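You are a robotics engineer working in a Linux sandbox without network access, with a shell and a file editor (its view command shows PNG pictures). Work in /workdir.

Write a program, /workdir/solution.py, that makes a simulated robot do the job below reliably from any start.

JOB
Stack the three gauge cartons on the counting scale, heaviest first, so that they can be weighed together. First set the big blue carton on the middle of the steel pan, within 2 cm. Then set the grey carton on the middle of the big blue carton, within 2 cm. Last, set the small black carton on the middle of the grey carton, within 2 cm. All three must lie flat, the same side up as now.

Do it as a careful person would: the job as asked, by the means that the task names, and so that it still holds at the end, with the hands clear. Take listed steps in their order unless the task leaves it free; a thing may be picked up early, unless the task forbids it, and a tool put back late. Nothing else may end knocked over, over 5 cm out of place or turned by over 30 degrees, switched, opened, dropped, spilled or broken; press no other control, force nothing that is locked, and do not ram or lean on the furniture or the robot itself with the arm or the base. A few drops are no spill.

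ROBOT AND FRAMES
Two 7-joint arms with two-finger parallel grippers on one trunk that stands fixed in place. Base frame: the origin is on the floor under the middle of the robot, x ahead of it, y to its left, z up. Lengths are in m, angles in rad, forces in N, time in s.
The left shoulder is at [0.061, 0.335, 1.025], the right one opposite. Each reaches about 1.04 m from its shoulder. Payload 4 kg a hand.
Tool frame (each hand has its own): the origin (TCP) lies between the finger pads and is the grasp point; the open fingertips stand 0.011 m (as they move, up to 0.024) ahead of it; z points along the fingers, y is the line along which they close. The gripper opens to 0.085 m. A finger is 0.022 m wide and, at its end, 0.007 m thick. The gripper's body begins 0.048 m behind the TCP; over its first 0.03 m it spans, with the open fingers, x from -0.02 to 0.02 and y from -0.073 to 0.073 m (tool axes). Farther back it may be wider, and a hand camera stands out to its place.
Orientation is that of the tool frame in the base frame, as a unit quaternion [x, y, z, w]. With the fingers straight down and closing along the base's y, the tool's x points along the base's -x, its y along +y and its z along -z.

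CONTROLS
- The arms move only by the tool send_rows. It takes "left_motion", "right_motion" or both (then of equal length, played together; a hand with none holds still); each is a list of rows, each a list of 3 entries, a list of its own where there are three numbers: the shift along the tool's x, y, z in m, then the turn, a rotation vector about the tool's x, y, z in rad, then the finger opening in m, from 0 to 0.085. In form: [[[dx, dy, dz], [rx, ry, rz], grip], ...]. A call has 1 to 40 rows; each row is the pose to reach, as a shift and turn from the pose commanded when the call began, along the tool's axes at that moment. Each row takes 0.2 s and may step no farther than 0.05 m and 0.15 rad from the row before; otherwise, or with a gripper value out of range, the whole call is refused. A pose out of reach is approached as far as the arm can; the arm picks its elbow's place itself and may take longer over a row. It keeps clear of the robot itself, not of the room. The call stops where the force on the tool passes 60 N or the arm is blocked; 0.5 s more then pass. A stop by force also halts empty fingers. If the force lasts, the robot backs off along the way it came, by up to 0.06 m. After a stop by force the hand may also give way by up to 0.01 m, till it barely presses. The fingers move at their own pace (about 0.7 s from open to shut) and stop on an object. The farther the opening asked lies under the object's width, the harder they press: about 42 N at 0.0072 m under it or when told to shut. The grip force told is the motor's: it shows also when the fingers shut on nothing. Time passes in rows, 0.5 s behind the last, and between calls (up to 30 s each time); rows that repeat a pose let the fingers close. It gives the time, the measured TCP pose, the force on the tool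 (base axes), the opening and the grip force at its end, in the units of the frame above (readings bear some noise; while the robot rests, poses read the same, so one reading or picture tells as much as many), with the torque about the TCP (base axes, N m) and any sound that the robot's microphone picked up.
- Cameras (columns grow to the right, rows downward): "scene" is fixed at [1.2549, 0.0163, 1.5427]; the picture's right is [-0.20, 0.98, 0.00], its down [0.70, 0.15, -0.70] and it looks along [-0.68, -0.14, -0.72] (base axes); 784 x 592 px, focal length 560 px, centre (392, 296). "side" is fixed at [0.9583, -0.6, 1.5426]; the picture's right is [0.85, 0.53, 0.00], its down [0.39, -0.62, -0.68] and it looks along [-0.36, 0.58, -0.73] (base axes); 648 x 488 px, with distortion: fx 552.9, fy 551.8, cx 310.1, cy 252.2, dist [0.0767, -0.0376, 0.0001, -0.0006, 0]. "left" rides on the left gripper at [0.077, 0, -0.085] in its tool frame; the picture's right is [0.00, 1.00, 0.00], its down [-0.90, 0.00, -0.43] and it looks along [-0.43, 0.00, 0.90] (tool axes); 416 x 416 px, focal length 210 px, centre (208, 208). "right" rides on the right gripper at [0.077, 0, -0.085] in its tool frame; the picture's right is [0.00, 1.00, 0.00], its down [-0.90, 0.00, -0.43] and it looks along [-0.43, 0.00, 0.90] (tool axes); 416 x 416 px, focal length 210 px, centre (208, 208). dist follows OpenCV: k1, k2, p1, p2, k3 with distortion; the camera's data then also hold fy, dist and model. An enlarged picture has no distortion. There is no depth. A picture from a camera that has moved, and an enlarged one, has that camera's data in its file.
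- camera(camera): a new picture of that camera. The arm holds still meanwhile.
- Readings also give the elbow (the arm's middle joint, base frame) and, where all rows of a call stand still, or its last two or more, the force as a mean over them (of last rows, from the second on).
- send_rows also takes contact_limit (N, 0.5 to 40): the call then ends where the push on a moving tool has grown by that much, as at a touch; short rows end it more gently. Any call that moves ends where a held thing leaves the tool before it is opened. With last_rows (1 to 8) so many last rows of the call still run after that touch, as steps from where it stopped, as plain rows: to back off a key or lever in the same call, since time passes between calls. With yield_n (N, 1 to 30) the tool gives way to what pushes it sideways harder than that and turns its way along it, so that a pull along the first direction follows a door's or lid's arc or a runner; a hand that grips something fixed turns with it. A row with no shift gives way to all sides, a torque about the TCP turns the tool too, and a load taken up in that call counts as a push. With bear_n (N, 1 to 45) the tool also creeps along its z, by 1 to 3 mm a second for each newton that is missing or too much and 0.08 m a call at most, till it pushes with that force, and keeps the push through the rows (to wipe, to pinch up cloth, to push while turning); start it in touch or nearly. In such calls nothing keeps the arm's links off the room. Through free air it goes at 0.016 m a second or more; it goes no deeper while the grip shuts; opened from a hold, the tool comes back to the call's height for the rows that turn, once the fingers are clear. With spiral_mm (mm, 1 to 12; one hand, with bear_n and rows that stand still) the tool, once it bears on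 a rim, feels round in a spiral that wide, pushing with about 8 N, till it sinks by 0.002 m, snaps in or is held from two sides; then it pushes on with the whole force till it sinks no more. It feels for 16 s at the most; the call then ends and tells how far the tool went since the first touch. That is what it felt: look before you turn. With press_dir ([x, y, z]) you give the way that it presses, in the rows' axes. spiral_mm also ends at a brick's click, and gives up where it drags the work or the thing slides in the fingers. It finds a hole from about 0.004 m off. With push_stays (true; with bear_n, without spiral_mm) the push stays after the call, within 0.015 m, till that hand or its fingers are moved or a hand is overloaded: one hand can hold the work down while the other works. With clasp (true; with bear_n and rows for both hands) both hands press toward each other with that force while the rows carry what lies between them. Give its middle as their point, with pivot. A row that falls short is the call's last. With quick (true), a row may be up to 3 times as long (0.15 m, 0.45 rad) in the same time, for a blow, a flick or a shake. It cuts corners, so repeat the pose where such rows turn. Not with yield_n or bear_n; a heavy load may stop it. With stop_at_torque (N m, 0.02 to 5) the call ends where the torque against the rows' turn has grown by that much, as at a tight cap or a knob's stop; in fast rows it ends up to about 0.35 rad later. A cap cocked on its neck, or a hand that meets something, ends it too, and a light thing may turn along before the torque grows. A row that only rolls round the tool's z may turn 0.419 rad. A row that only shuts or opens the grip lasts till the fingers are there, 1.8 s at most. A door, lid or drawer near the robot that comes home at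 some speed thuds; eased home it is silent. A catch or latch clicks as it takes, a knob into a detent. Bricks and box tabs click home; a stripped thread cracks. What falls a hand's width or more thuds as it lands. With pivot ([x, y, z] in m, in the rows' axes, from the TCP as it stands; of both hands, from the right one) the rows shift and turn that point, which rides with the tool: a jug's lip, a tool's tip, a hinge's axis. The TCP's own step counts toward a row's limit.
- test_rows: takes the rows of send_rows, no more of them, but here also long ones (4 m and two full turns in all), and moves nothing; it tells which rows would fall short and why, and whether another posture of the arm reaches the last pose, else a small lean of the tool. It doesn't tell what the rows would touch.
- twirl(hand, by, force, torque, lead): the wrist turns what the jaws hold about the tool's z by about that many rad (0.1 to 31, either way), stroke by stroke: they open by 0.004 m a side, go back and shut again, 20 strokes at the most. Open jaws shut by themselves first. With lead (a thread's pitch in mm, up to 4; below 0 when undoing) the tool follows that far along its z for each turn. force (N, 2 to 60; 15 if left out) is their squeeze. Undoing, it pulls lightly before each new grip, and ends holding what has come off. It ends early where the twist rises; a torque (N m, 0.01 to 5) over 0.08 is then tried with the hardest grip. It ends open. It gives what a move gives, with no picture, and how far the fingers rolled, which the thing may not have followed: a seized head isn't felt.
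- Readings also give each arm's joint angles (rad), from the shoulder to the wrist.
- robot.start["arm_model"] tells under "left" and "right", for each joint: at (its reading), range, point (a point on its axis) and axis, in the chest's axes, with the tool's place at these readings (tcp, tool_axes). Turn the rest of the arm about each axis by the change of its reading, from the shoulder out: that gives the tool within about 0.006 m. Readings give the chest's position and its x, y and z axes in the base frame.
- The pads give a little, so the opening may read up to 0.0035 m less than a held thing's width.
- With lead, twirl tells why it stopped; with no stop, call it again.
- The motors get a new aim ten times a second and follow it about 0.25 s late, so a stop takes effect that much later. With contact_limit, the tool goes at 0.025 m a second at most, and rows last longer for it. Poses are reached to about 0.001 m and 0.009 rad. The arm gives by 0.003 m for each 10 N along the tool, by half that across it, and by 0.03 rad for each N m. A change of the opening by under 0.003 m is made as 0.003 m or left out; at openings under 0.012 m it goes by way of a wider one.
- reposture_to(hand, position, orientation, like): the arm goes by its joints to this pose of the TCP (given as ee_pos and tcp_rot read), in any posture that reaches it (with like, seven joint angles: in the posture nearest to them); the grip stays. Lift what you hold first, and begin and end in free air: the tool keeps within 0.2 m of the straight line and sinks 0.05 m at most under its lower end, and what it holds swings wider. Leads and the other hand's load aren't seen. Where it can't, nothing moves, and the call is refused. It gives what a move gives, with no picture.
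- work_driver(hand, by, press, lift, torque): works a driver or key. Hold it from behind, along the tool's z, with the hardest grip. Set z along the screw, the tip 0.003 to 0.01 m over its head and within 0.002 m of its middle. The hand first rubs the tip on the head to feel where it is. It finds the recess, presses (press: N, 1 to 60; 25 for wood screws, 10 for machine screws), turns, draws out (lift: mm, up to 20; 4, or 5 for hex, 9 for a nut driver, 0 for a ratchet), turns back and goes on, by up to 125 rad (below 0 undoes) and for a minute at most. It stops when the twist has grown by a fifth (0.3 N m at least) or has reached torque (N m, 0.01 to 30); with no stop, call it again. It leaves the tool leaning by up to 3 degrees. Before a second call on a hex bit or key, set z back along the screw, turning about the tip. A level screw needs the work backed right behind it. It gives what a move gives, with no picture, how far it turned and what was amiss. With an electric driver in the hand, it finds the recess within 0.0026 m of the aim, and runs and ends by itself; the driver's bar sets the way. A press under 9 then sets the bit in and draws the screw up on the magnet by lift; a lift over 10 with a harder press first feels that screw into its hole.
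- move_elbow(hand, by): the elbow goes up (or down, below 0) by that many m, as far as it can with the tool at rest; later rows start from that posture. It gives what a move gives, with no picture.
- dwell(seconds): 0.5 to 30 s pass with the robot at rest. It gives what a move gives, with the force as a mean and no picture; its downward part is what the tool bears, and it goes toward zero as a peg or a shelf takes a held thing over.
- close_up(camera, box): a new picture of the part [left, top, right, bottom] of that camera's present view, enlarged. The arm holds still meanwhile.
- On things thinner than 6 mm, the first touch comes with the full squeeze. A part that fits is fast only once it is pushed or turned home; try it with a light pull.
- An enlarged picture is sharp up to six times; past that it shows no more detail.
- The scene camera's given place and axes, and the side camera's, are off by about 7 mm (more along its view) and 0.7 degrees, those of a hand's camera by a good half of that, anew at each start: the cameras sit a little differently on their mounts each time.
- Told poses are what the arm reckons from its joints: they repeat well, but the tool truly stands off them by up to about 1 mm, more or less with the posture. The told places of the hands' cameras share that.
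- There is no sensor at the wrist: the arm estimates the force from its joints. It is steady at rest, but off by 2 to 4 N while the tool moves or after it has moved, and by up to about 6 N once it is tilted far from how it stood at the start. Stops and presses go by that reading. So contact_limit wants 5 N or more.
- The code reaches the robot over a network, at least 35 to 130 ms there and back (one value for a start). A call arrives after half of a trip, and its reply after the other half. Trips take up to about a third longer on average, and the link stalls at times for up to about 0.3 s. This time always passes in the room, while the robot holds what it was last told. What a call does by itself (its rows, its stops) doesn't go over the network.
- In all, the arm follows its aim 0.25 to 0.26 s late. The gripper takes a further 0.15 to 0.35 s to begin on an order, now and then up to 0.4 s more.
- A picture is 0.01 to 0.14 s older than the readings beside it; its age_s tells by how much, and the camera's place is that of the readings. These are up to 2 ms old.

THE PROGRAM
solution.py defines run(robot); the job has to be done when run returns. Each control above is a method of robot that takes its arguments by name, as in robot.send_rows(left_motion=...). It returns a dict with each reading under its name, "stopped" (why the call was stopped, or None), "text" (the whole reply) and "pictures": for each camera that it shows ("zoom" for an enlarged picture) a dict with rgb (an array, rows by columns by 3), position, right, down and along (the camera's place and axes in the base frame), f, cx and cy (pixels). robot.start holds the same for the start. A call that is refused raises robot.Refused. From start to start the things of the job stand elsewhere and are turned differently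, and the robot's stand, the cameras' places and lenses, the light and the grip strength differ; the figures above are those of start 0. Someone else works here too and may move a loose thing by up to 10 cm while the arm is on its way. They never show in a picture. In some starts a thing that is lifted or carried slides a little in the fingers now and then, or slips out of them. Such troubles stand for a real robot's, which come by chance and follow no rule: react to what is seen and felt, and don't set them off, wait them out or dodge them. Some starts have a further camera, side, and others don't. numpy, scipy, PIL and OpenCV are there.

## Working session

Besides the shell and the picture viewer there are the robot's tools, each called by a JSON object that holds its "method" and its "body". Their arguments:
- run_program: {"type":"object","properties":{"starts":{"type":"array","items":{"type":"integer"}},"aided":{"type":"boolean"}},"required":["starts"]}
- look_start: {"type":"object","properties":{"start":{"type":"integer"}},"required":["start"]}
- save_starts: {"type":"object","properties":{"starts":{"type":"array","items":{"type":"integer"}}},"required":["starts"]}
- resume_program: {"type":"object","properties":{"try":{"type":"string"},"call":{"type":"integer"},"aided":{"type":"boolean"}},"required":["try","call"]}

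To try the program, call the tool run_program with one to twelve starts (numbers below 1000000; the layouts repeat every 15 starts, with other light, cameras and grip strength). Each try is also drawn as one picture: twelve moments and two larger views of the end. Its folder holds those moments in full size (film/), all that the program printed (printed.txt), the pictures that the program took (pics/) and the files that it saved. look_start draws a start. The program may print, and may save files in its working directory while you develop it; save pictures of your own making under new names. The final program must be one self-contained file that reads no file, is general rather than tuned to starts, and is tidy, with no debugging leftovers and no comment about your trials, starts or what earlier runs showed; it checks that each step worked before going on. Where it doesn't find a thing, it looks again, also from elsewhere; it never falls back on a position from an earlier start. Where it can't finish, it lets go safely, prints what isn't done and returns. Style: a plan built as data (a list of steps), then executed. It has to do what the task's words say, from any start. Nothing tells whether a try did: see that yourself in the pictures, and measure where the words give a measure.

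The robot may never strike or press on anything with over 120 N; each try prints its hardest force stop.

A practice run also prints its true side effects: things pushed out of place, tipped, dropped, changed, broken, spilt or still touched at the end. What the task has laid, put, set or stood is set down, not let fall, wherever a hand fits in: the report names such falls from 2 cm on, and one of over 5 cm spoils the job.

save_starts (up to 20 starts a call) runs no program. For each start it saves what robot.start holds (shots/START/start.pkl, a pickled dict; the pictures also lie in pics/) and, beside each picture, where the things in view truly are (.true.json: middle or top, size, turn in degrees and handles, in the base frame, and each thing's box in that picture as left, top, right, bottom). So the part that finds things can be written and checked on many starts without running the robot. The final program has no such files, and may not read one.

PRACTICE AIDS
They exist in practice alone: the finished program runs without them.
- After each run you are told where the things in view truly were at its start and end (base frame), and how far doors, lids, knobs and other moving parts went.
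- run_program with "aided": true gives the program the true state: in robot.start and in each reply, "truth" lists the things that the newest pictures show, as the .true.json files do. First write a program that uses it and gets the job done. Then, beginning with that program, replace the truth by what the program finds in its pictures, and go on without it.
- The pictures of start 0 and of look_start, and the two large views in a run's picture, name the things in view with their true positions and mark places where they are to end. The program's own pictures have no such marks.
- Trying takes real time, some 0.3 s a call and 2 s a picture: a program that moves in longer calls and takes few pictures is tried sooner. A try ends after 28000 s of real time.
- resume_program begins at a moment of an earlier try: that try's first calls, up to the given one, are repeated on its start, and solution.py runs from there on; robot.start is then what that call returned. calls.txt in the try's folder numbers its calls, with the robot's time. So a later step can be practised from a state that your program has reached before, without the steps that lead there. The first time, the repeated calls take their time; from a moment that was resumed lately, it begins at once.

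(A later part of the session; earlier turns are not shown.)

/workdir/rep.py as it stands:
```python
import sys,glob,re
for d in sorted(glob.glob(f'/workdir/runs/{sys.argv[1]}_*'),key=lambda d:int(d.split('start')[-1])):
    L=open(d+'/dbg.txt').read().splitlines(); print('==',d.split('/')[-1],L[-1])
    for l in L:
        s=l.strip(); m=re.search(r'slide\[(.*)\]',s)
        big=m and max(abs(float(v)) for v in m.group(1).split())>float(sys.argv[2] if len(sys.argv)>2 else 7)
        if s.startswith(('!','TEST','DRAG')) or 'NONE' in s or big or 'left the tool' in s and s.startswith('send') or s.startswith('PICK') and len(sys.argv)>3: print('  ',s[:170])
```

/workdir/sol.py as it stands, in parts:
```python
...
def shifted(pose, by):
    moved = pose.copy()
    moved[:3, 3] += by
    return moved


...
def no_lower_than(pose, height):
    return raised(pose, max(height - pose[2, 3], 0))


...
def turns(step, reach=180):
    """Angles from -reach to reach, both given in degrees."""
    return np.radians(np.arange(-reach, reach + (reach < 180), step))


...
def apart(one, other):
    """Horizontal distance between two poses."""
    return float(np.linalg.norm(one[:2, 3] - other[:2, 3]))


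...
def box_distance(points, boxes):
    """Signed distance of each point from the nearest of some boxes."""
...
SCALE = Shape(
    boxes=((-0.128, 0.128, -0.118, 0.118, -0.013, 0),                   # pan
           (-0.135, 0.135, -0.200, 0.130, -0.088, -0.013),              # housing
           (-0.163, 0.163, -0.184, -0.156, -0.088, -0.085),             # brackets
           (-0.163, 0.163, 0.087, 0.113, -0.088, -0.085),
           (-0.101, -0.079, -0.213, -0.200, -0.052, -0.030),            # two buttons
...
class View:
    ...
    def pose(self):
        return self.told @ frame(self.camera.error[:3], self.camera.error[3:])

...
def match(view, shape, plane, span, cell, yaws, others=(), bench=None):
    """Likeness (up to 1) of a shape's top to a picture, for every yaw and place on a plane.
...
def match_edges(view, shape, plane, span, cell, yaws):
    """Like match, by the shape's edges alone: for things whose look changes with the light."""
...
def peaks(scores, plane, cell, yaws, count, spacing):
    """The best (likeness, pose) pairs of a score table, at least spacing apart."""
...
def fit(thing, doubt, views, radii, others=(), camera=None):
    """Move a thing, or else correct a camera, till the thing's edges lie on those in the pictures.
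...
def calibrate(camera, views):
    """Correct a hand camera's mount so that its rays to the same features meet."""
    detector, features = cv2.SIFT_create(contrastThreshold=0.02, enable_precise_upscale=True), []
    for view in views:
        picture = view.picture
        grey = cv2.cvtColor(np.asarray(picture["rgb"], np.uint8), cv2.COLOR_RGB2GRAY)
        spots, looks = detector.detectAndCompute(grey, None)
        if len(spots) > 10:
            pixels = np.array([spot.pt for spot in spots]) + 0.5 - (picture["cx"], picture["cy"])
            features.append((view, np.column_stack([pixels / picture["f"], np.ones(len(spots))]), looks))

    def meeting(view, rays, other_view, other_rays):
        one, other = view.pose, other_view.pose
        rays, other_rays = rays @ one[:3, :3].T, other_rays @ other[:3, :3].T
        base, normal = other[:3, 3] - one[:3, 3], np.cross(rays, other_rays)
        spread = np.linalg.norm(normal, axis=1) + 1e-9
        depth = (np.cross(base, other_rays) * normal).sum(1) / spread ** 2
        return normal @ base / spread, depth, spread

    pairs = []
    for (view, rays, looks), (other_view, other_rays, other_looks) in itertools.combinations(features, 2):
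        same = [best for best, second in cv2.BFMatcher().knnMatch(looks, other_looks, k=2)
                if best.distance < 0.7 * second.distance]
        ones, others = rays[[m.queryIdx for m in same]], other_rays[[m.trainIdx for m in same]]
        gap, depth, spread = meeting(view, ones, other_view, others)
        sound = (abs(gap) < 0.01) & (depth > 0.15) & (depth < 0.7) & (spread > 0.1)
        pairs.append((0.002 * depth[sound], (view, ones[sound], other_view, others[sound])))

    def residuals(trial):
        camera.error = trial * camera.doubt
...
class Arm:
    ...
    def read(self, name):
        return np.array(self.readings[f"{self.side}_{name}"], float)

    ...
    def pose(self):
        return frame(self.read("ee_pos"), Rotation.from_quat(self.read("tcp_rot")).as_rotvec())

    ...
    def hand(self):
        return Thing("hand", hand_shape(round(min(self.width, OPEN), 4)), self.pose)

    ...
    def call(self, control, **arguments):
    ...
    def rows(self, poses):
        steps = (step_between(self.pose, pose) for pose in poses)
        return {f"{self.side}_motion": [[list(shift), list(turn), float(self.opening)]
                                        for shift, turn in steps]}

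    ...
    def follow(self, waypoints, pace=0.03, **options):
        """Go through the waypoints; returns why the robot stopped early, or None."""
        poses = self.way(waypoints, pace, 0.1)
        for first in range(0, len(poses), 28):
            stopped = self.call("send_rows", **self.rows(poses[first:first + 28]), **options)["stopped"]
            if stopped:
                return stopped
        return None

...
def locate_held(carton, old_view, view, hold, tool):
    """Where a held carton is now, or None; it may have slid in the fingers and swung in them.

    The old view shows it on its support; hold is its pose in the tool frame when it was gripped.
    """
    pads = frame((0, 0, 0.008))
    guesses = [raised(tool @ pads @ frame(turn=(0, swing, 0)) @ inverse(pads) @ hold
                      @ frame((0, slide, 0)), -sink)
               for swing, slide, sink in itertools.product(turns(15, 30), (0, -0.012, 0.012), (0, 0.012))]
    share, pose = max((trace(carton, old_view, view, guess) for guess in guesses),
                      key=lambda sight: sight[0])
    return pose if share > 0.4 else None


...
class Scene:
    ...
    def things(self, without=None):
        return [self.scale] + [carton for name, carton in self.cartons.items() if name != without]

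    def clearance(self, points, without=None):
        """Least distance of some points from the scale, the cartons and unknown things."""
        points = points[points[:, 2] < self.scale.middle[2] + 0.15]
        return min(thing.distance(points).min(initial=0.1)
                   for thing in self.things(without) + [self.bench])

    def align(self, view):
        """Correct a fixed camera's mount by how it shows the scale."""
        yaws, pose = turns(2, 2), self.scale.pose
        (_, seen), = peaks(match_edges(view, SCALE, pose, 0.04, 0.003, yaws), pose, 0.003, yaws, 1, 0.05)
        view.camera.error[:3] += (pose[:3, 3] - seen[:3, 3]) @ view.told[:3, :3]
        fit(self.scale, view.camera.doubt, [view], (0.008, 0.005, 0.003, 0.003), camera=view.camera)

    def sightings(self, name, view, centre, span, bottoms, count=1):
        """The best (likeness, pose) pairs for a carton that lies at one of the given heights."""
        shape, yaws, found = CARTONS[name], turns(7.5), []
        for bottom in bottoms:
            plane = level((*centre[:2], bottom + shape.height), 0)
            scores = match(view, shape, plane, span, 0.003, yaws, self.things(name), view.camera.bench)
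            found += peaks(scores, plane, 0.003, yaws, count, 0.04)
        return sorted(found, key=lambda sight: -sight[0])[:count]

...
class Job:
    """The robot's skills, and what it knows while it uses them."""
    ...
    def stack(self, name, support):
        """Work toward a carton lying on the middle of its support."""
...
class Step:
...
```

```bash
cd /workdir; sed -n 861,1230p sol.py
```

```text
        """The carton near a guessed pose, measured by its edges, or None if it is not there.

        It is taken to lie flat on something known, unless its edges clearly say otherwise.
        """
        shape, others, yaws = CARTONS[name], self.things(name), turns(2.5, 10)
        scores = match(view, shape, guess, 0.012, 0.0015, yaws, others)
        (likeness, pose), = peaks(scores, guess, 0.0015, yaws, 1, 0.012)
        carton, radii = Thing(name, shape, pose), (0.005, 0.003, 0.002)
        share = fit(carton, (0.004, 0.004, 0.008, 0.1, 0.1, 0.05), [view], radii, others)
        height = min(np.add(self.resting_heights(name), shape.height),
                     key=lambda z: abs(z - carton.middle[2]))
        if abs(height - carton.middle[2]) < 0.013 and lean_of(carton.pose) < 0.22:
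            eye = view.pose[:3, 3]
            place = eye + (carton.middle - eye) * (height - eye[2]) / (carton.middle[2] - eye[2])
            flat = carton.at(level(place, yaw_of(carton.pose)))
            flat_share = fit(flat, (0.004, 0.004, 0.0003, 0.001, 0.001, 0.05), [view], radii, others)
            if flat_share > share - 0.25:
                carton, share = flat, max(share, flat_share)
        return carton if likeness > least_likeness and share > 0.6 else None

    def seek(self, name, view, centre, span):
        """Like measure, where the carton may have any turn and lie at any height."""
        top = max(self.resting_heights(name))
        bottoms = np.arange(self.bench.height, top + 0.01, SCALE.height / 5)
        (likeness, pose), = self.sightings(name, view, centre, span, bottoms)
        return self.measure(name, view, pose) if likeness > 0.45 else None

    def shown_share(self, carton, view):
        return view.shows(apply(carton.pose, carton.shape.top_points), self.things(carton.name)).mean()

    def track(self, name, view):
        """Bring a known carton's pose up to date if the view shows it.

        If it is gone, it has either been moved with what lay on it, or it is forgotten.
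        """
        known = self.cartons[name]
        if self.shown_share(known, view) < 0.6:
            return
        seen = self.measure(name, view, known.pose) or self.seek(name, view, known.middle, 0.12)
        for other in self.things(name)[1:]:
            bottom = raised(other.pose, -other.shape.height)
            if not seen and abs(bottom[2, 3] - known.middle[2]) < 0.004:
                seen = known.at(bottom)
        if seen:
            self.cartons[name] = seen
        else:
            del self.cartons[name]

# ------------------------------------------------------------------------------ planning

HOVER = 0.025       # height from which a carton is set down
FLOAT = 0.004       # height at which a carton is drawn out from under something
DRAG_OPENING = 0.02


@dataclass
class Grasp:
    arm: Arm
    local: np.ndarray       # the tool's pose in the carton's frame
    opening: float          # with which the fingers go down beside it
    goal: np.ndarray        # where the carton goes
    way_out: np.ndarray     # the sideways shift before it is lifted
    worth: float


def hand_skin(pose, opening):
    return apply(pose, box_skin(hand_shape(round(opening, 4)).boxes))


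@lru_cache(maxsize=None)
def holds(shape):
    """Ways to hold a carton across its width: tool poses in its frame, and their merits."""
    hand = hand_shape(shape.width)
    x0, x1, _, _, z0, z1 = hand.boxes[0]
    pad = np.stack(np.meshgrid(np.linspace(x0, x1, 12), [0], np.linspace(z0, z1, 20)), -1).reshape(-1, 3)
    rest = box_skin(hand.boxes)
    rest = rest[rest[:, 2] < z0 - 0.001]
    depths = [depth for depth in (0.009, 0.012, 0.015, 0.02, 0.025) if depth < shape.height - 0.0025]
    poses, merits = [], []
    for heading, tilt, depth in itertools.product(
            (np.pi / 2, -np.pi / 2), np.radians(np.arange(-16, 69, 4)), depths):
        tool = tool_pose((0, 0, 0), heading, tilt)
        tool = raised(tool, -depth - apply(tool, pad)[:, 2].min())
        touching = apply(tool, pad)[apply(tool, pad)[:, 2] < 0]
        for offset in (0, -0.012, 0.012, -0.022, 0.022):
            pose = shifted(tool, (0, offset - touching[:, 1].mean(), 0))
            body = apply(pose, rest)
            if box_distance(body, shape.boxes).min() > 0.0019 and body[:, 2].min() > 0.007 - shape.height:
                poses.append(pose)
                merits.append(depth / 0.025 - 0.25 * abs(tilt - 0.7) - 35 * abs(offset))
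    return np.array(poses), np.array(merits)


def turning_cost(start, end):
    """Wide turns strain the wrist, and a half turn might go either way round."""
    turn = abs(wrap(yaw_of(end) - yaw_of(start)))
    return 0.4 * max(turn - np.pi / 2, 0) + (turn > 3.0)


def plan_grasp(scene, carton, goals, arms, failed):
    """The best grasp that takes a carton to one of the (pose, cost) goals, or None.

    arms pairs each arm with a cost. Tool poses like those in failed are avoided.
    """
    goals = [(pose, cost + turning_cost(carton.pose, pose)) for pose, cost in goals]
    if not goals:
        return None
    locals_, merits = holds(carton.shape)
    tools = carton.pose @ locals_
    for pose in failed:
        alike = np.einsum("nij,ij->n", tools[:, :3, :3], pose[:3, :3]) > 2.98
        merits = merits - alike * (np.linalg.norm(tools[:, :3, 3] - pose[:3, 3], axis=1) < 0.03)
    targets, costs = (np.array(column) for column in zip(*goals))
    ends, mass, options = targets[:, None] @ locals_, carton.shape.mass, []
    for arm, cost in arms:
        slack = np.minimum(np.minimum(*(arm.slack(tools, lift, mass) for lift in (0, 0.1))),
                           np.minimum(*(arm.slack(ends, lift, mass) for lift in (0, HOVER))))
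        worth = np.where(slack > 0, merits - cost - costs[:, None] + 33 * np.minimum(slack, 0.018), -np.inf)
        for hold, goal in enumerate(worth.argmax(0)):
            if slack[goal, hold] > 0:
                options += [(worth[goal, hold], gap, arm, hold, goal) for gap in (0.0075, 0.005, 0.003)]
    best, best_worth = None, -np.inf
    for worth, gap, arm, hold, goal in sorted(options, key=lambda o: -o[0] - 200 * o[1]):
        if worth + 200 * gap <= best_worth:
            break
        opening, room = carton.shape.width + 2 * gap, gap
        for pose in [raised(tools[hold], lift) for lift in (0, 0.02, 0.04)] + [ends[goal, hold]]:
            room = min(room, scene.clearance(hand_skin(pose, opening), carton.name))
            if room < 0.002 or worth + 200 * room <= best_worth:
                break
        else:
            best, best_worth = (arm, locals_[hold], opening, targets[goal]), worth + 200 * room
    way_out = plan_way_out(scene, carton, best[1]) if best else None
    return None if way_out is None else Grasp(*best, way_out, best_worth)


def plan_way_out(scene, carton, hold):
    """The sideways shift, mostly none, after which a held carton can be lifted straight up."""
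    points = np.concatenate([carton.skin, hand_skin(carton.pose @ hold, carton.shape.width)])
    points = points + (0, 0, FLOAT)
    now = scene.clearance(points, carton.name)

    def room(shift):
        way = [shift * part for part in (0.3, 0.6, 1)]
        way += [shift + (0, 0, lift) for lift in np.arange(0.01, 0.1, 0.01)]
        return min(scene.clearance(points + step, carton.name) for step in way)

    shifts = [np.zeros(3)] + [apply(level((0, 0, 0), yaw_of(carton.pose) + turn), (length, 0, 0))
                              for length in (0.012, 0.025, 0.04, 0.06) for turn in turns(45)]
    return next((shift for shift in shifts if room(shift) > min(now, 0.006) - 0.0005), None)


def opening_shifts(scene, carton, arm):
    """Free shifts of a carton along the bench that give the hand more room at it, best first."""
    locals_, merits = holds(carton.shape)
    tools = [carton.pose @ level((0, 0, 0), turn) @ locals_[merits.argmax()] for turn in (0, np.pi)]
    hand = hand_skin(max(tools, key=arm.slack), min(carton.shape.width + 0.015, OPEN))
    skin, bench, found = carton.skin + (0, 0, FLOAT), scene.bench, []

    def measures(shift):
        return (min(scene.clearance(hand + shift, carton.name), 0.012),
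                min(scene.clearance(skin + shift, carton.name), 0.004),
                min(bench.at(bench.to_edge, [carton.middle + shift])[0], 0.03))

    first_room, first_gap, first_footing = measures(np.zeros(3))
    for turn in turns(7.5):
        for length in np.arange(0.01, 0.19, 0.01):
            shift = apply(level((0, 0, 0), yaw_of(carton.pose) + turn), (length, 0, 0))
            room, gap, footing = measures(shift)
            if gap < first_gap - 0.0015 or footing < first_footing - 0.005:
                break
            if room > first_room + 0.003 and length > 0.015:
                found.append((room + gap + footing - 0.03 * length, shift))
    return [shift for _, shift in sorted(found, key=lambda choice: -choice[0])]


def plan_drag(scene, carton, arms):
    """How to draw a hemmed-in carton into the open with the fingertips on its top.

    Returns the first of the arms that can, the tool pose that touches it and the shift, or None.
    """
    tip = (-0.011, 0, finger_advance(DRAG_OPENING) + 0.011)
    for arm in arms:
        for shift, tilt, heading in itertools.product(opening_shifts(scene, carton, arm)[:30:3],
                                                      np.radians((10, 25, 40, 55)), turns(30)):
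            tool = tool_pose((0, 0, 0), yaw_of(carton.pose) + heading, tilt)
            tool = shifted(tool, carton.middle - apply(tool, tip))
            poses = [raised(tool, 0.04), tool] + line(tool, shifted(tool, shift), 0.02, 0.1)
            hands = (hand_skin(pose, DRAG_OPENING) for pose in poses)
            if arm.slack(np.array(poses)).min() > 0.02 and all(
                    scene.clearance(hand, carton.name) > 0.004 for hand in hands):
                return arm, tool, shift
    return None


def stack_goals(shape, support):
    """Poses on the middle of a support, the more costly the less they are in line with it."""
    return [(level(support.middle + (0, 0, shape.height), yaw_of(support.pose) + turn),
             0.5 * abs(wrap(2 * turn))) for turn in turns(5)]


def spare_goals(scene, carton):
    """Poses on bare bench in front of the scale that suit both arms, the roomier the cheaper."""
    goals, bench = [], scene.bench
    for x, y in itertools.product(np.arange(-0.3, 0.31, 0.025), np.arange(-0.45, -0.24, 0.02)):
        place = apply(scene.scale.pose, (x, y, carton.shape.height - SCALE.height))
        pose = level(place, np.arctan2(-place[0], place[1]))
        skin = carton.at(pose).skin
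        if bench.at(bench.to_edge, skin).min() > 0.008:
            room = scene.clearance(skin, carton.name)
            if room > 0.015:
                cost = 30 * (0.045 - min(room, 0.045)) + abs(place[1])
                goals += [(pose @ level((0, 0, 0), turn), cost) for turn in (0, np.pi)]
    cheapest = min((cost for _, cost in goals), default=0)
    return [(pose, cost - cheapest) for pose, cost in goals]

# ----------------------------------------------------------------------------------- job

TOLERANCE = 0.011       # from the middle; leaves room for the cameras' error within the 2 cm
SQUEEZE = 0.005         # how far under a carton's width the fingers are asked to close
GOOD_GRASP = 1.7        # worth under which a carton is first brought into the open
CHANGE_OF_ARM = 0.25    # what a grasp must be worth more for the other arm to take over
HIGH_VIEWS = ((-0.12, -35, 40, 0.42), (-0.12, 35, 40, 0.42))
LOW_VIEWS = ((-0.2, 30, 25, 0.3), (-0.12, 35, 45, 0.3), (-0.15, 0, 60, 0.3), (-0.12, -40, 45, 0.3),
             (-0.2, -30, 25, 0.3), (-0.15, 0, 25, 0.3), (-0.16, 0, 40, 0.24))


class Job:
    """The robot's skills, and what it knows while it uses them."""

    def __init__(self, robot):
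        self.robot, self.readings = robot, dict(robot.start)
        self.arms = [Arm(robot, side, self.readings) for side in ("left", "right")]
        self.fixed = {name: Camera(0.006, 0.009) for name in ("scene", "side")
                      if name in robot.start["pictures"]}
        self.arm = None         # the one at work; the other is parked
        self.scene = None
        self.held = None        # the carton in the hand, with its pose in the tool frame
        self.gripped = None     # that pose as it was before the carton could slide
        self.last_sight = None  # the carton just before it was gripped, and the picture of it
        self.failed = []        # tool poses of grasps that did not work
        self.eased = set()      # cartons that have been brought into the open

    # Moving

    def rest_place(self, arm):
        return arm.shoulder + (0.24, 0.115 * np.sign(arm.shoulder[1]), 0.125)

    def park(self, arm):
        place = self.rest_place(arm)
        if arm is self.arm:
            self.rise()
            arm.reposture(tool_pose(place, 0, 0.1))
            self.arm = None
        if np.linalg.norm(arm.pose[:3, 3] - place) > 0.02:
            arm.follow([no_lower_than(arm.pose, place[2]), shifted(arm.pose, place - arm.pose[:3, 3])])

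    def arms_in_turn(self):
        return sorted(self.arms, key=lambda arm: arm is not self.arm)

    def nearer_arm(self, scale_pose):
        front = apply(scale_pose, (0, -0.5, 0))
        return min(self.arms, key=lambda arm: np.linalg.norm(arm.shoulder - front))

    def use(self, arm):
        if self.arm not in (None, arm):
            self.park(self.arm)
        self.arm = arm
        if self.scene and arm.camera.bench is None:
            views = self.circle(self.scene.scale.pose, HIGH_VIEWS + LOW_VIEWS)
            calibrate(arm.camera, views)
            self.scene.bench.learn_tones(views, self.scene.things())

    def high_over(self, pose):
        """A pose in reach, near the given one and high enough to change posture at."""
        floor = self.scene.scale.middle[2] + 0.27 if self.scene else self.arm.shoulder[2] + 0.1
        pose = no_lower_than(pose, floor)
        heading = self.arm.heading_to(pose[:3, 3])
        shifts = sorted(np.arange(-0.3, 0.21, 0.02), key=abs)
        near = np.array([shifted(pose, s * np.array([np.cos(heading), np.sin(heading), 0])) for s in shifts])
        return near[np.minimum(self.arm.slack(near), 0.03).argmax()]

    def rise(self):
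        self.arm.follow([raised(self.arm.pose, 0.04), self.high_over(raised(self.arm.pose, 0.04))])

    def route(self, goal):
        """Waypoints to a pose: up, across with room to spare, and down."""
        start = self.arm.pose
        if not self.scene:
            return [goal]
        points = hand_skin(np.eye(4), max(self.arm.opening, self.arm.width))
        if self.held:
            points = np.concatenate([points, self.held.skin])
        for floor in np.arange(min(start[2, 3], goal[2, 3]), self.scene.bench.height + 0.6, 0.015):
            ends = [no_lower_than(start, floor), no_lower_than(goal, floor)]
            clouds = (apply(pose, points) for pose in ends[:1] + line(*ends, 0.02, 0.1))
            if all(cloud[:, 2].min() > self.scene.bench.height + 0.035
                   and self.scene.clearance(cloud) > 0.018 for cloud in clouds):
                return ends + [goal]
        raise Setback("there is no clear way for the hand")

    def change_posture(self, goal):
        """Go by the joints to a pose high over a goal, if need be by way of the rest place."""
        arm, pose = self.arm, self.high_over(goal)
        self.rise()
        if arm.reposture(pose):
            return True
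        arm.reposture(tool_pose(self.rest_place(arm), 0, 0.1))
        return arm.reposture(pose) or arm.reposture(pose, easy=False)

    def has_way_to(self, goal):
        return self.arm.can_follow(self.route(goal))

    def travel(self, goal, fresh_posture=False):
        """Go to a pose; the arm changes its posture for that only with an empty hand."""
        if fresh_posture or not self.has_way_to(goal):
            if self.held or not (self.change_posture(goal) or self.has_way_to(goal)):
                raise Setback(f"the {self.arm.side} arm has no way there")
        self.arm.move(self.route(goal))

    def feel_down(self, pose, pace):
        """Go down toward a pose; returns whether something was met on the way."""
        arm = self.arm
        for _ in range(4):
            height = arm.pose[2, 3]
            if not arm.follow([pose], pace, contact_limit=6):
                return False
            if height - arm.pose[2, 3] < 0.0015 or arm.height_over(pose) < 0.002:
                break
        return True

    # Looking

    def overview(self):
        parts = [part for arm in self.arms for part in arm.parts] + self.load()
        return [View(camera, self.robot.camera(camera=name)["pictures"][name], parts)
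                for name, camera in self.fixed.items()]

    def load(self):
        return [self.held.at(self.arm.pose @ self.held.pose)] if self.held else []

    def circle(self, scale_pose, plan):
        """Hand pictures of the scale, each planned as (place along it, turn, tilt, distance)."""
        radial, views = self.arm.heading_to(scale_pose[:3, 3]), []
        heading = radial + np.clip(wrap(yaw_of(scale_pose) + np.pi / 2 - radial), -0.4, 0.4)
        for y, turn, tilt, distance in plan:
            pose = self.arm.viewpoint(apply(scale_pose, (0, y, 0)), heading + np.radians(turn),
                                      np.radians(tilt), distance)
            if pose is not None:
                self.travel(pose, fresh_posture=(y, turn, tilt, distance) == HIGH_VIEWS[0])
                views.append(self.arm.look())
        return views

    def wide_views(self):
        """Pictures to find the scale in: from the fixed cameras, then from each hand in turn."""
        yield from self.overview()
        for arm, heading in itertools.product(self.arms, turns(45, 45)):
            self.use(arm)
            place = arm.shoulder + (0.5 * np.cos(heading), 0.5 * np.sin(heading), 0.2)
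            arm.reposture(tool_pose(place, heading, 0.9))
            yield arm.look()

    def survey(self):
        """Find the scale, calibrate the cameras on it, and map the cartons and the bench."""
        self.withdraw()
        middle = np.mean([arm.shoulder for arm in self.arms], axis=0)
        for view in self.wide_views():
            likeness, pose = locate_scale([view], middle + (0.6, 0, 0), 0.8, 0.007,
                                          middle[2] + np.arange(-0.28, 0.03, 0.04))
            if likeness > 0.45 and self.inspect(pose):
```

```bash
cd /workdir; sed -n 1231,1600p sol.py
```

```text
                return
        raise Setback("the scale was not found")

    def inspect(self, pose):
        """Measure the scale at a guessed pose with the nearer hand; False if it is not there."""
        self.use(self.nearer_arm(pose))
        views = self.circle(pose, HIGH_VIEWS)
        if not views:
            return False
        likeness, pose = locate_scale(views, pose[:3, 3], 0.18, 0.005,
                                      pose[2, 3] + np.arange(-0.12, 0.13, 0.02))
        if likeness < 0.45:
            return False
        views += self.circle(pose, LOW_VIEWS)
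        calibrate(self.arm.camera, views)
        scale = Thing("scale", SCALE, pose)
        if fit(scale, (0.01, 0.01, 0.01, 0.0003, 0.0003, 0.03), views, (0.014, 0.008, 0.004, 0.003)) < 0.6:
            return False
        scene = Scene(scale)
        scene.bench.learn_tones(views, [scale])
        for name in CARTONS:
            for view in views[:2]:
                for guess in scene.guesses(name, [view])[:1]:
                    carton = name not in scene.cartons and scene.seek(name, view, guess[:3, 3], 0.05)
                    if carton:
                        scene.cartons[name] = carton
        scene.bench.update(views, scene.things())
        self.scene = scene
        return True

    def fixed_views(self):
        views = self.overview()
        for view in views:
            if view.camera.bench is None:
                self.scene.align(view)
                self.scene.bench.learn_tones([view], self.scene.things())
        return [view for view in views if view.camera.bench is not None]

    def look_at(self, pose, distance=0.24):
        """A hand picture of a carton's place, taken along its length from the arm's side."""
        for arm in self.arms_in_turn():
            radial = arm.heading_to(pose[:3, 3])
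            heading = radial + wrap(2 * (yaw_of(pose) + np.pi / 2 - radial)) / 2
            tool = arm.viewpoint(pose[:3, 3], heading, 0.7, distance)
            if tool is not None:
                self.use(arm)
                self.travel(tool)
                return arm.look()
        return None

    def places_to_look(self, name):
        scene = self.scene
        if name in scene.cartons:
            yield scene.cartons.pop(name).pose
        self.rise()
        yield from scene.guesses(name, self.fixed_views())[:3]
        for x, y in ((0, -0.3), (0, 0), (0.22, -0.3), (-0.2, -0.3), (-0.2, 0), (0.24, 0)):
            view = self.look_at(scene.scale.pose @ frame((x, y, -0.04)), 0.4)
            yield from scene.guesses(name, [view] if view else [])[:1]

    def find(self, name):
        """Measure a carton from close by, and with it whatever lies round it."""
        scene = self.scene
        for place in self.places_to_look(name):
            view = self.look_at(place)
            carton = view and (scene.measure(name, view, place)
                               or scene.seek(name, view, place[:3, 3], 0.14))
            if carton and apart(carton.pose, place) > 0.03:
                view = self.look_at(carton.pose) or view
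                carton = scene.measure(name, view, carton.pose)
            if carton:
                scene.cartons[name] = carton
                for other in CARTONS:
                    if other in scene.cartons and other != name:
                        scene.track(other, view)
                scene.bench.update([view], scene.things())
                return carton
        raise Setback(f"the {name} carton was not found")

    # Handling

    def take(self, carton, goals):
        """Take a carton up and return the goal that suits the grasp.

        Where there is no good grasp, the carton is only brought into the open: returns None.
        """
        scene, name = self.scene, carton.name
        arms = [(arm, 0 if arm is self.arm else CHANGE_OF_ARM) for arm in self.arms]
        direct = plan_grasp(scene, carton, goals, arms, self.failed)
        if not direct or (direct.worth < GOOD_GRASP and name not in self.eased):
            self.eased.add(name)
            aside = plan_grasp(scene, carton, spare_goals(scene, carton), arms, self.failed)
            is_good = aside and aside.worth > GOOD_GRASP
            drag = not is_good and plan_drag(scene, carton, self.arms_in_turn()[:1 if direct else 2])
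            if drag:
                self.drag(carton, *drag)
                return None
            if is_good or (aside and not direct):
                self.pick(carton, aside)
                self.put_down(aside.goal)
                return None
        if not direct:
            raise Setback(f"the fingers have no room at the {name} carton")
        self.pick(carton, direct)
        return direct.goal

    def approach(self, carton, grasp):
        """Bring the open hand over a carton, in a posture that will also do for the way on."""
        self.use(grasp.arm)
        arm, tool, end = self.arm, carton.pose @ grasp.local, grasp.goal @ grasp.local
        arm.opening = grasp.opening
        self.failed.append(tool)
        way_on = [tool, no_lower_than(tool, end[2, 3] + HOVER), raised(end, HOVER), end]
        for fresh_posture in (False, True):
            self.travel(shifted(tool, carton.pose[:3, 2] * 0.045), fresh_posture)
            if (fresh_posture or not arm.is_wound_up()) and arm.can_follow(way_on):
                self.failed.pop()
                return
        raise Setback(f"the arm cannot carry the {carton.name} carton with this grasp")

    def pick(self, carton, grasp):
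        self.approach(carton, grasp)
        arm, name = self.arm, carton.name
        carton = self.still_there(carton)
        tool = carton.pose @ grasp.local
        arm.move([shifted(tool, carton.pose[:3, 2] * 0.04)])
        self.feel_down(tool, 0.005)
        if arm.height_over(tool) > 0.003:
            self.failed.append(tool)
            raise Setback(f"the fingers met something beside the {name} carton")
        carton = self.still_there(carton)
        arm.grip(carton.shape.width - SQUEEZE)
        if not arm.holds(carton.shape.width):
            self.failed.append(tool)
            raise Setback(f"the fingers did not get hold of the {name} carton")
        self.gripped = inverse(arm.pose) @ carton.pose
        self.held = self.scene.cartons.pop(name).at(self.gripped)
        out = shifted(raised(arm.pose, FLOAT), grasp.way_out)
        arm.move([raised(arm.pose, FLOAT), out, raised(out, 0.03)], 0.01)
        arm.move([no_lower_than(arm.pose, (grasp.goal @ grasp.local)[2, 3] + HOVER)], 0.02)

    def still_there(self, carton):
        view = self.arm.look()
        seen = self.scene.measure(carton.name, view, carton.pose, 0.25)
        if not seen or apart(seen.pose, carton.pose) > 0.006:
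            raise Setback(f"the {carton.name} carton is no longer where it was")
        self.scene.cartons[carton.name], self.last_sight = seen, (seen, view)
        return seen

    def check_hold(self):
        """Look how the held carton sits in the fingers; returns the picture."""
        arm = self.arm
        if not arm.holds(self.held.shape.width):
            raise Setback(f"the {self.held.name} carton has slipped out")
        view = arm.look()
        pose = locate_held(*self.last_sight, view, self.gripped, arm.pose)
        if pose is not None:
            self.held = self.held.at(inverse(arm.pose) @ pose)
        view.blockers += self.load()
        return view

    def tool_for(self, goal):
        """The tool pose that puts the held carton at a goal, as level as the arm's reach allows."""
        tool = goal @ inverse(self.held.pose)
        swung = np.array([goal @ frame(turn=(swing, 0, 0)) @ inverse(goal) @ tool
                          for swing in sorted(turns(2, 30), key=abs)])
        return swung[np.minimum(self.arm.slack(swung, HOVER, self.held.shape.mass), 0.001).argmax()]

    def put_down(self, goal):
        arm, name = self.arm, self.held.name
        for _ in range(2):
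            self.travel(raised(self.tool_for(goal), HOVER))
            self.check_hold()
            if arm.is_at(raised(self.tool_for(goal), HOVER), 0.004):
                break
        tool = self.tool_for(goal)
        arm.move([raised(tool, HOVER - 0.005)], 0.005)
        if not self.feel_down(raised(tool, -0.012), 0.0015) or arm.height_over(tool) > 0.017:
            raise Setback(f"the {name} carton did not meet its support at the right height")
        self.release()

    def release(self):
        arm, (carton,) = self.arm, self.load()
        arm.grip(carton.shape.width + 0.012)
        self.scene.cartons[carton.name] = carton.at(level(carton.middle, yaw_of(carton.pose)))
        self.held = None
        arm.follow([shifted(arm.pose, (0, 0, 0.045) - 0.03 * arm.pose[:3, 2] * (1, 1, 0))], 0.015)
        arm.opening = OPEN

    def set_aside(self, name):
        carton = self.find(name)
        goal = self.take(carton, spare_goals(self.scene, carton))
        if self.held:
            self.put_down(goal)

    def drag(self, carton, arm, tool, shift):
        self.use(arm)
        arm.opening = DRAG_OPENING
        self.travel(raised(tool, 0.04))
        seen = self.scene.seek(carton.name, arm.look(), carton.middle, 0.12)
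        if seen and apart(seen.pose, carton.pose) > 0.012:
            raise Setback(f"the {carton.name} carton is no longer where it was")
        arm.move([raised(tool, 0.01)], 0.01)
        if not self.feel_down(raised(tool, -0.008), 0.0015) or arm.height_over(tool) > 0.006:
            raise Setback(f"the fingertips missed the {carton.name} carton")
        arm.follow([shifted(arm.pose, shift)], 0.005, bear_n=8, press_dir=list(-arm.pose[2, :3]))
        self.scene.cartons[carton.name] = carton.at(shifted(carton.pose, shift))
        arm.follow([raised(arm.pose, 0.05)], 0.015)
        arm.opening = OPEN

    def refuges(self):
        """Places on the bench for the held carton that suit the present grasp, the best first."""
        arm, held, hold = self.arm, self.held, inverse(self.held.pose)
        goals = sorted(spare_goals(self.scene, held), key=lambda goal: goal[1])
        return [pose for pose, _ in goals if arm.slack(pose @ hold, 0, held.shape.mass) > 0.02
                and self.scene.clearance(hand_skin(pose @ hold, OPEN)) > 0.003]

    def unload(self):
        """Set the held carton down on a free place or, failing that, on what is under it."""
        for goal in self.refuges()[:30:10]:
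            try:
                return self.put_down(goal)
            except Setback:
                if not self.arm.holds(self.held.shape.width):
                    return None
        (carton,) = self.load()
        self.feel_down(raised(self.arm.pose, self.scene.bench.height - carton.middle[2]), 0.004)
        return self.release()

    def recover(self):
        """After a setback: set down what is still held, and get the hand up into free air."""
        arm = self.arm
        if self.held and arm.holds(self.held.shape.width):
            self.unload()
        if self.held:
            (carton,), self.held = self.load(), None
            place = (*carton.middle[:2], self.scene.bench.height + carton.shape.height)
            self.scene.cartons[carton.name] = carton.at(level(place, yaw_of(carton.pose)))
        if arm:
            if arm.read("grasp_force") > 3:
                arm.grip(arm.width + 0.008)
            arm.follow([raised(arm.pose, 0.05)], 0.015)
            arm.opening = OPEN

    # The steps of the plan, and their checks

    def thing(self, name):
        return self.scene and (self.scene.scale if name == "scale" else self.scene.cartons.get(name))

    def lies_on(self, name, support, within=TOLERANCE):
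        upper, lower = self.thing(name), self.thing(support)
        return bool(upper and lower and apart(upper.pose, lower.pose) < within
                    and abs(upper.middle[2] - upper.shape.height - lower.middle[2]) < 0.008
                    and lean_of(upper.pose) < 0.1)

    def cover_of(self, thing, without):
        """The name of the highest carton that lies over the middle of a thing, if any."""
        over = [carton for carton in self.scene.cartons.values()
                if carton.name != without and carton.middle[2] > thing.middle[2] + 0.01
                and carton.distance(np.append(thing.middle[:2], carton.middle[2])) < 0.045]
        return max(over, key=lambda carton: carton.middle[2]).name if over else None

    def stack(self, name, support):
        """Work toward a carton lying on the middle of its support."""
        self.use(self.arm or self.nearer_arm(self.scene.scale.pose))
        known = self.thing(name)
        cover = known and self.cover_of(known, name)
        if cover and self.lies_on(cover, name, 0.07):
            return self.set_aside(cover)
        carton = self.find(name)
        if self.lies_on(name, support) or not self.thing(support):
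            return None
        cover = self.cover_of(self.thing(support), name)
        if cover:
            return self.set_aside(cover)
        base = self.thing(support)
        goal = self.take(carton, stack_goals(carton.shape, base))
        if self.held:
            if support != "scale":
                self.check_support(base, goal)
            self.put_down(goal)
            self.find(name)
        return None

    def check_support(self, base, goal):
        """On the way to a goal, look whether its support still lies there."""
        scene, end = self.scene, raised(self.tool_for(goal), HOVER + 0.015)
        back = (self.arm.pose[:3, 3] - end[:3, 3]) * (1, 1, 0)
        lookout = shifted(end, back * min(0.17 / (np.linalg.norm(back) + 1e-6), 1))
        if self.has_way_to(lookout):
            self.arm.move(self.route(lookout))
        view = self.check_hold()
        if scene.shown_share(base, view) < 0.6:
            view = max(self.fixed_views(), key=lambda v: scene.shown_share(base, v), default=view)
        scene.track(base.name, view)
        now = scene.cartons.get(base.name)
        if not now or apart(now.pose, base.pose) > 0.008:
            raise Setback(f"the {base.name} carton has been moved")

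    def is_surveyed(self):
        return self.scene is not None

    def withdraw(self):
        for arm in self.arms_in_turn():
            self.park(arm)

    def is_withdrawn(self):
        return bool(self.scene) and all(
            self.scene.clearance(arm.hand.skin) > 0.09 and apart(arm.pose, self.scene.scale.pose) > 0.25
            for arm in self.arms)


# ---------------------------------------------------------------------------------- plan

@dataclass(frozen=True)
class Step:
    what: str
    do: object
    is_done: object
    arguments: tuple = ()
    tries: int = 3


PLAN = [
    Step("find the scale and the cartons", Job.survey, Job.is_surveyed),
    Step("set the blue carton on the middle of the pan", Job.stack, Job.lies_on, ("blue", "scale"), 10),
    Step("set the grey carton on the blue one", Job.stack, Job.lies_on, ("grey", "blue"), 10),
    Step("set the black carton on the grey one", Job.stack, Job.lies_on, ("black", "grey"), 10),
    Step("take the hands clear", Job.withdraw, Job.is_withdrawn),
]


def open_steps(job):
    return [step for step in PLAN if not step.is_done(job, *step.arguments)]


def attempt(what, action, *arguments):
    """Whether an action ran through. No fault may end the program with a carton in the hand."""
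    try:
        action(*arguments)
    except Exception as trouble:
        print(f"{what}: {trouble}")
        return False
    return True


def run(robot):
    """Always work on the first step that does not hold, so that what comes undone is redone."""
    job, tries = Job(robot), dict.fromkeys(PLAN, 0)
    while steps := open_steps(job):
        step = steps[0]
        if tries[step] == step.tries:
            attempt("give up", job.withdraw)
            break
        tries[step] += 1
        if not attempt(step.what, step.do, job, *step.arguments):
            attempt("recover", job.recover)
    for step in open_steps(job):
        print(f"not done: {step.what}")
```

```bash
cd /workdir; python - <<'E'
import ast,re,collections
src=open('sol.py').read()
t=ast.parse(src)
defs=[]
for n in ast.walk(t):
    if isinstance(n,(ast.FunctionDef,ast.ClassDef)): defs.append(n.name)
    if isinstance(n,ast.Import): defs+= [a.asname or a.name for a in n.names]
    if isinstance(n,ast.ImportFrom): defs+= [a.asname or a.name for a in n.names]
for n in t.body:
    if isinstance(n,ast.Assign):
        for x in ast.walk(n.targets[0]):
            if isinstance(x,ast.Name): defs.append(x.id)
for d in sorted(set(defs)):
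    if len(re.findall(r'\b'+re.escape(d)+r'\b',src))<2: print('unused',d)
# unused locals / args
for f in ast.walk(t):
    if isinstance(f,ast.FunctionDef):
        st=set();ld=set()
        for x in ast.walk(f):
            if isinstance(x,ast.Name):
                (st if isinstance(x.ctx,ast.Store) else ld).add(x.id)
        for a in f.args.args: st.add(a.arg)
        u=[s for s in st-ld if s not in('_','self')]
        if u: print(f.name,u)
# attributes
att=collections.Counter(re.findall(r'\.(\w+)',src))
for x in set(re.findall(r'self\.(\w+)',src)):
    if att[x]<2 and x not in defs: print('attr',x)
for i,l in enumerate(src.split('\n'),1):
    if len(l)>100: print(i,len(l))
E
cat build.sh; ls runs | tail -3; python rep.py 017 | tail -30; grep -h "check_hold" runs/017*/*/dbg.txt | head -30
```

```text
unused run
attr CLUTTER_HEIGHT
199 101
476 101
556 105
567 106
648 101
692 104
756 106
781 101
833 105
842 103
876 101
889 103
935 105
938 101
948 106
978 108
981 104
1116 103
1140 109
1247 107
1254 101
1324 101
1478 101
1539 104
1556 104
cat /workdir/src/[a-y]_*.py > /workdir/sol.py
017_start5
017_start7
017_start9
   !pick: the blue carton is no longer where it was
   measure blue NONE
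== 017_start5 END cpu 41.686068513
   DRAG blue right [-71.3 -54.9   0. ] cpu32
   measure blue NONE
== 017_start7 END cpu 43.832970603
== 017_start9 END cpu 37.808089702000004
   check_hold blue err[0.2 1.2 1.1] tilt 4/4 slide[-0.2 -1.2 -9.9  3.9 -0.1 -0.6]
   check_hold blue err[0.2 0.8 0.8] tilt 0/0 slide[  0.1  -1.  -10.1   4.1  -0.   -0.4]
== 017_start14 END cpu 35.815890599999996
   measure blue NONE
   !pick: the blue carton is no longer where it was
   measure blue NONE
== 017_start22 END cpu 38.647905845000004
   check_hold grey err[-0.2 -0.6 -0. ] tilt 2/3 slide[-0.  -1.5 -7.7  6.5 -0.1 -0.2]
   check_hold grey err[ 0.3 -1.  -0.4] tilt 2/1 slide[-0.1 -1.3 -8.4  7.1 -0.1 -0.5]
== 017_start106 END cpu 46.396349977999996
   send r t73 [ 377.6 -369.   887.7] w 0.0647 g 0.1 f [2.1, -2.1, -0.9] stopped in row 6 (right hand): the held thing left the tool; the commanded pose is now the
   !move: the right arm did not arrive (stopped in row 6 (right hand): the held thing left the tool; the commanded pose is now the measured one)
   !pick: the right arm did not arrive (stopped in row 6 (right hand): the held thing left the tool; the commanded pose is now the measured one)
   TEST right hand would fall short: row 3, 4, 5 (row 3: joint 1 at its end (1 is at the shoulder); short by 0.009 m and 0.017 rad; another posture of the arm reaches the la
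   DRAG black right [-12.2 -27.4   0. ] cpu43
== 017_start142 END cpu 46.245514744000005
   send l t164 [657.8 -75.2 961.2] w 0.0452 g 0.1 f [1.5, -0.2, 1.3] stopped in row 6 (left hand): the held thing left the tool; the commanded pose is now the
   !move: the left arm did not arrive (stopped in row 6 (left hand): the held thing left the tool; the commanded pose is now the measured one)
   !pick: the left arm did not arrive (stopped in row 6 (left hand): the held thing left the tool; the commanded pose is now the measured one)
   DRAG black right [-21.4  21.    0. ] cpu42
   send r t268 [ 765.5 -218.8  856.7] w 0.0441 g 0.1 f [-1.9, -0.9, -2.9] stopped in row 5 (right hand): the held thing left the tool; the commanded pose is now the
   !move: the right arm did not arrive (stopped in row 5 (right hand): the held thing left the tool; the commanded pose is now the measured one)
   !pick: the right arm did not arrive (stopped in row 5 (right hand): the held thing left the tool; the commanded pose is now the measured one)grep: runs/017*/*/dbg.txt: No such file or directory
```

```bash
cd /workdir; cp -r src src_v3; cp sol.py sol_before_tidy.py; python - <<'E'
import glob
reps=[
('''            features.append((view, np.column_stack([pixels / picture["f"], np.ones(len(spots))]), looks))
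''','''            rays = np.column_stack([pixels / picture["f"], np.ones(len(spots))])
            features.append((view, rays, looks))
'''),
('''    for (view, rays, looks), (other_view, other_rays, other_looks) in itertools.combinations(features, 2):
''','''    for one, other in itertools.combinations(features, 2):
        (view, rays, looks), (other_view, other_rays, other_looks) = one, other
'''),
('''            stopped = self.call("send_rows", **self.rows(poses[first:first + 28]), **options)["stopped"]
            if stopped:
                return stopped
''','''            reply = self.call("send_rows", **self.rows(poses[first:first + 28]), **options)
            if reply["stopped"]:
                return reply["stopped"]
'''),
('''               for swing, slide, sink in itertools.product(turns(15, 30), (0, -0.012, 0.012), (0, 0.012))]
''','''               for swing in turns(15, 30) for slide in (0, -0.012, 0.012) for sink in (0, 0.012)]
'''),
('''        (_, seen), = peaks(match_edges(view, SCALE, pose, 0.04, 0.003, yaws), pose, 0.003, yaws, 1, 0.05)
''','''        scores = match_edges(view, SCALE, pose, 0.04, 0.003, yaws)
        (_, seen), = peaks(scores, pose, 0.003, yaws, 1, 0.05)
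'''),
('''            scores = match(view, shape, plane, span, 0.003, yaws, self.things(name), view.camera.bench)
''','''            scores = match(view, shape, plane, span, 0.003, yaws, self.things(name),
                           view.camera.bench)
'''),
('''    pad = np.stack(np.meshgrid(np.linspace(x0, x1, 12), [0], np.linspace(z0, z1, 20)), -1).reshape(-1, 3)
''','''    grid = np.meshgrid(np.linspace(x0, x1, 12), [0], np.linspace(z0, z1, 20))
    pad = np.stack(grid, -1).reshape(-1, 3)
'''),
('''            if box_distance(body, shape.boxes).min() > 0.0019 and body[:, 2].min() > 0.007 - shape.height:
''','''            if (box_distance(body, shape.boxes).min() > 0.0019
                    and body[:, 2].min() > 0.007 - shape.height):
'''),
('''        worth = np.where(slack > 0, merits - cost - costs[:, None] + 33 * np.minimum(slack, 0.018), -np.inf)
''','''        worth = merits - cost - costs[:, None] + 33 * np.minimum(slack, 0.018)
        worth[slack <= 0] = -np.inf
'''),
('''                options += [(worth[goal, hold], gap, arm, hold, goal) for gap in (0.0075, 0.005, 0.003)]
''','''                options += [(worth[goal, hold], gap, arm, hold, goal)
                            for gap in (0.0075, 0.005, 0.003)]
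'''),
('''            arm.follow([no_lower_than(arm.pose, place[2]), shifted(arm.pose, place - arm.pose[:3, 3])])
''','''            arm.follow([no_lower_than(arm.pose, place[2]),
                        shifted(arm.pose, place - arm.pose[:3, 3])])
'''),
('''        shifts = sorted(np.arange(-0.3, 0.21, 0.02), key=abs)
        near = np.array([shifted(pose, s * np.array([np.cos(heading), np.sin(heading), 0])) for s in shifts])
''','''        outward = np.array([np.cos(heading), np.sin(heading), 0])
        near = np.array([shifted(pose, shift * outward)
                         for shift in sorted(np.arange(-0.3, 0.21, 0.02), key=abs)])
'''),
('''        if fit(scale, (0.01, 0.01, 0.01, 0.0003, 0.0003, 0.03), views, (0.014, 0.008, 0.004, 0.003)) < 0.6:
''','''        doubt = (0.01, 0.01, 0.01, 0.0003, 0.0003, 0.03)
        if fit(scale, doubt, views, (0.014, 0.008, 0.004, 0.003)) < 0.6:
'''),
('''        return bool(self.scene) and all(
            self.scene.clearance(arm.hand.skin) > 0.09 and apart(arm.pose, self.scene.scale.pose) > 0.25
            for arm in self.arms)
''','''        scene = self.scene
        return bool(scene) and all(
            scene.clearance(arm.hand.skin) > 0.09 and apart(arm.pose, scene.scale.pose) > 0.25
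            for arm in self.arms)
'''),
('''    Step("set the blue carton on the middle of the pan", Job.stack, Job.lies_on, ("blue", "scale"), 10),
''','''    Step("set the blue carton on the pan", Job.stack, Job.lies_on, ("blue", "scale"), 10),
'''),
]
files={f:open(f).read() for f in sorted(glob.glob('src/[a-y]_*.py'))}
for a,b in reps:
    n=[f for f in files if a in files[f]]
    assert len(n)==1 and files[n[0]].count(a)==1,(a,n)
    files[n[0]]=files[n[0]].replace(a,b)
for f,s in files.items(): open(f,'w').write(s)
E
sh build.sh; python - <<'E'
import re
s=open('/workdir/sol.py').read()
s=re.sub(r'\n+(# -{20,})',r'\n\n\n\1',s).rstrip('\n')+'\n'
open('/workdir/sol.py','w').write(s)
E
diff sol_before_tidy.py sol.py | head -150; cp sol.py solution.py; python -c "import solution"; grep -nE "open\(|truth|pickle|imwrite|start[0-9]" solution.py; md5sum solution.py
```

```text
556c556,557
<             features.append((view, np.column_stack([pixels / picture["f"], np.ones(len(spots))]), looks))
---
>             rays = np.column_stack([pixels / picture["f"], np.ones(len(spots))])
>             features.append((view, rays, looks))
567c568,569
<     for (view, rays, looks), (other_view, other_rays, other_looks) in itertools.combinations(features, 2):
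---
>     for one, other in itertools.combinations(features, 2):
>         (view, rays, looks), (other_view, other_rays, other_looks) = one, other
580a583
> 
692,694c695,697
<             stopped = self.call("send_rows", **self.rows(poses[first:first + 28]), **options)["stopped"]
<             if stopped:
<                 return stopped
---
>             reply = self.call("send_rows", **self.rows(poses[first:first + 28]), **options)
>             if reply["stopped"]:
>                 return reply["stopped"]
735a739
> 
756c760
<                for swing, slide, sink in itertools.product(turns(15, 30), (0, -0.012, 0.012), (0, 0.012))]
---
>                for swing in turns(15, 30) for slide in (0, -0.012, 0.012) for sink in (0, 0.012)]
833c837,838
<         (_, seen), = peaks(match_edges(view, SCALE, pose, 0.04, 0.003, yaws), pose, 0.003, yaws, 1, 0.05)
---
>         scores = match_edges(view, SCALE, pose, 0.04, 0.003, yaws)
>         (_, seen), = peaks(scores, pose, 0.003, yaws, 1, 0.05)
842c847,848
<             scores = match(view, shape, plane, span, 0.003, yaws, self.things(name), view.camera.bench)
---
>             scores = match(view, shape, plane, span, 0.003, yaws, self.things(name),
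>                            view.camera.bench)
908a915
> 
935c942,943
<     pad = np.stack(np.meshgrid(np.linspace(x0, x1, 12), [0], np.linspace(z0, z1, 20)), -1).reshape(-1, 3)
---
>     grid = np.meshgrid(np.linspace(x0, x1, 12), [0], np.linspace(z0, z1, 20))
>     pad = np.stack(grid, -1).reshape(-1, 3)
948c956,957
<             if box_distance(body, shape.boxes).min() > 0.0019 and body[:, 2].min() > 0.007 - shape.height:
---
>             if (box_distance(body, shape.boxes).min() > 0.0019
>                     and body[:, 2].min() > 0.007 - shape.height):
978c987,988
<         worth = np.where(slack > 0, merits - cost - costs[:, None] + 33 * np.minimum(slack, 0.018), -np.inf)
---
>         worth = merits - cost - costs[:, None] + 33 * np.minimum(slack, 0.018)
>         worth[slack <= 0] = -np.inf
981c991,992
<                 options += [(worth[goal, hold], gap, arm, hold, goal) for gap in (0.0075, 0.005, 0.003)]
---
>                 options += [(worth[goal, hold], gap, arm, hold, goal)
>                             for gap in (0.0075, 0.005, 0.003)]
1076a1088
> 
1116c1128,1129
<             arm.follow([no_lower_than(arm.pose, place[2]), shifted(arm.pose, place - arm.pose[:3, 3])])
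---
>             arm.follow([no_lower_than(arm.pose, place[2]),
>                         shifted(arm.pose, place - arm.pose[:3, 3])])
1139,1140c1152,1154
<         shifts = sorted(np.arange(-0.3, 0.21, 0.02), key=abs)
<         near = np.array([shifted(pose, s * np.array([np.cos(heading), np.sin(heading), 0])) for s in shifts])
---
>         outward = np.array([np.cos(heading), np.sin(heading), 0])
>         near = np.array([shifted(pose, shift * outward)
>                          for shift in sorted(np.arange(-0.3, 0.21, 0.02), key=abs)])
1247c1261,1262
<         if fit(scale, (0.01, 0.01, 0.01, 0.0003, 0.0003, 0.03), views, (0.014, 0.008, 0.004, 0.003)) < 0.6:
---
>         doubt = (0.01, 0.01, 0.01, 0.0003, 0.0003, 0.03)
>         if fit(scale, doubt, views, (0.014, 0.008, 0.004, 0.003)) < 0.6:
1538,1539c1553,1555
<         return bool(self.scene) and all(
<             self.scene.clearance(arm.hand.skin) > 0.09 and apart(arm.pose, self.scene.scale.pose) > 0.25
---
>         scene = self.scene
>         return bool(scene) and all(
>             scene.clearance(arm.hand.skin) > 0.09 and apart(arm.pose, scene.scale.pose) > 0.25
1556c1572
<     Step("set the blue carton on the middle of the pan", Job.stack, Job.lies_on, ("blue", "scale"), 10),
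---
>     Step("set the blue carton on the pan", Job.stack, Job.lies_on, ("blue", "scale"), 10),
995409ce397d1830e3a624fda89b4cac  solution.py
```

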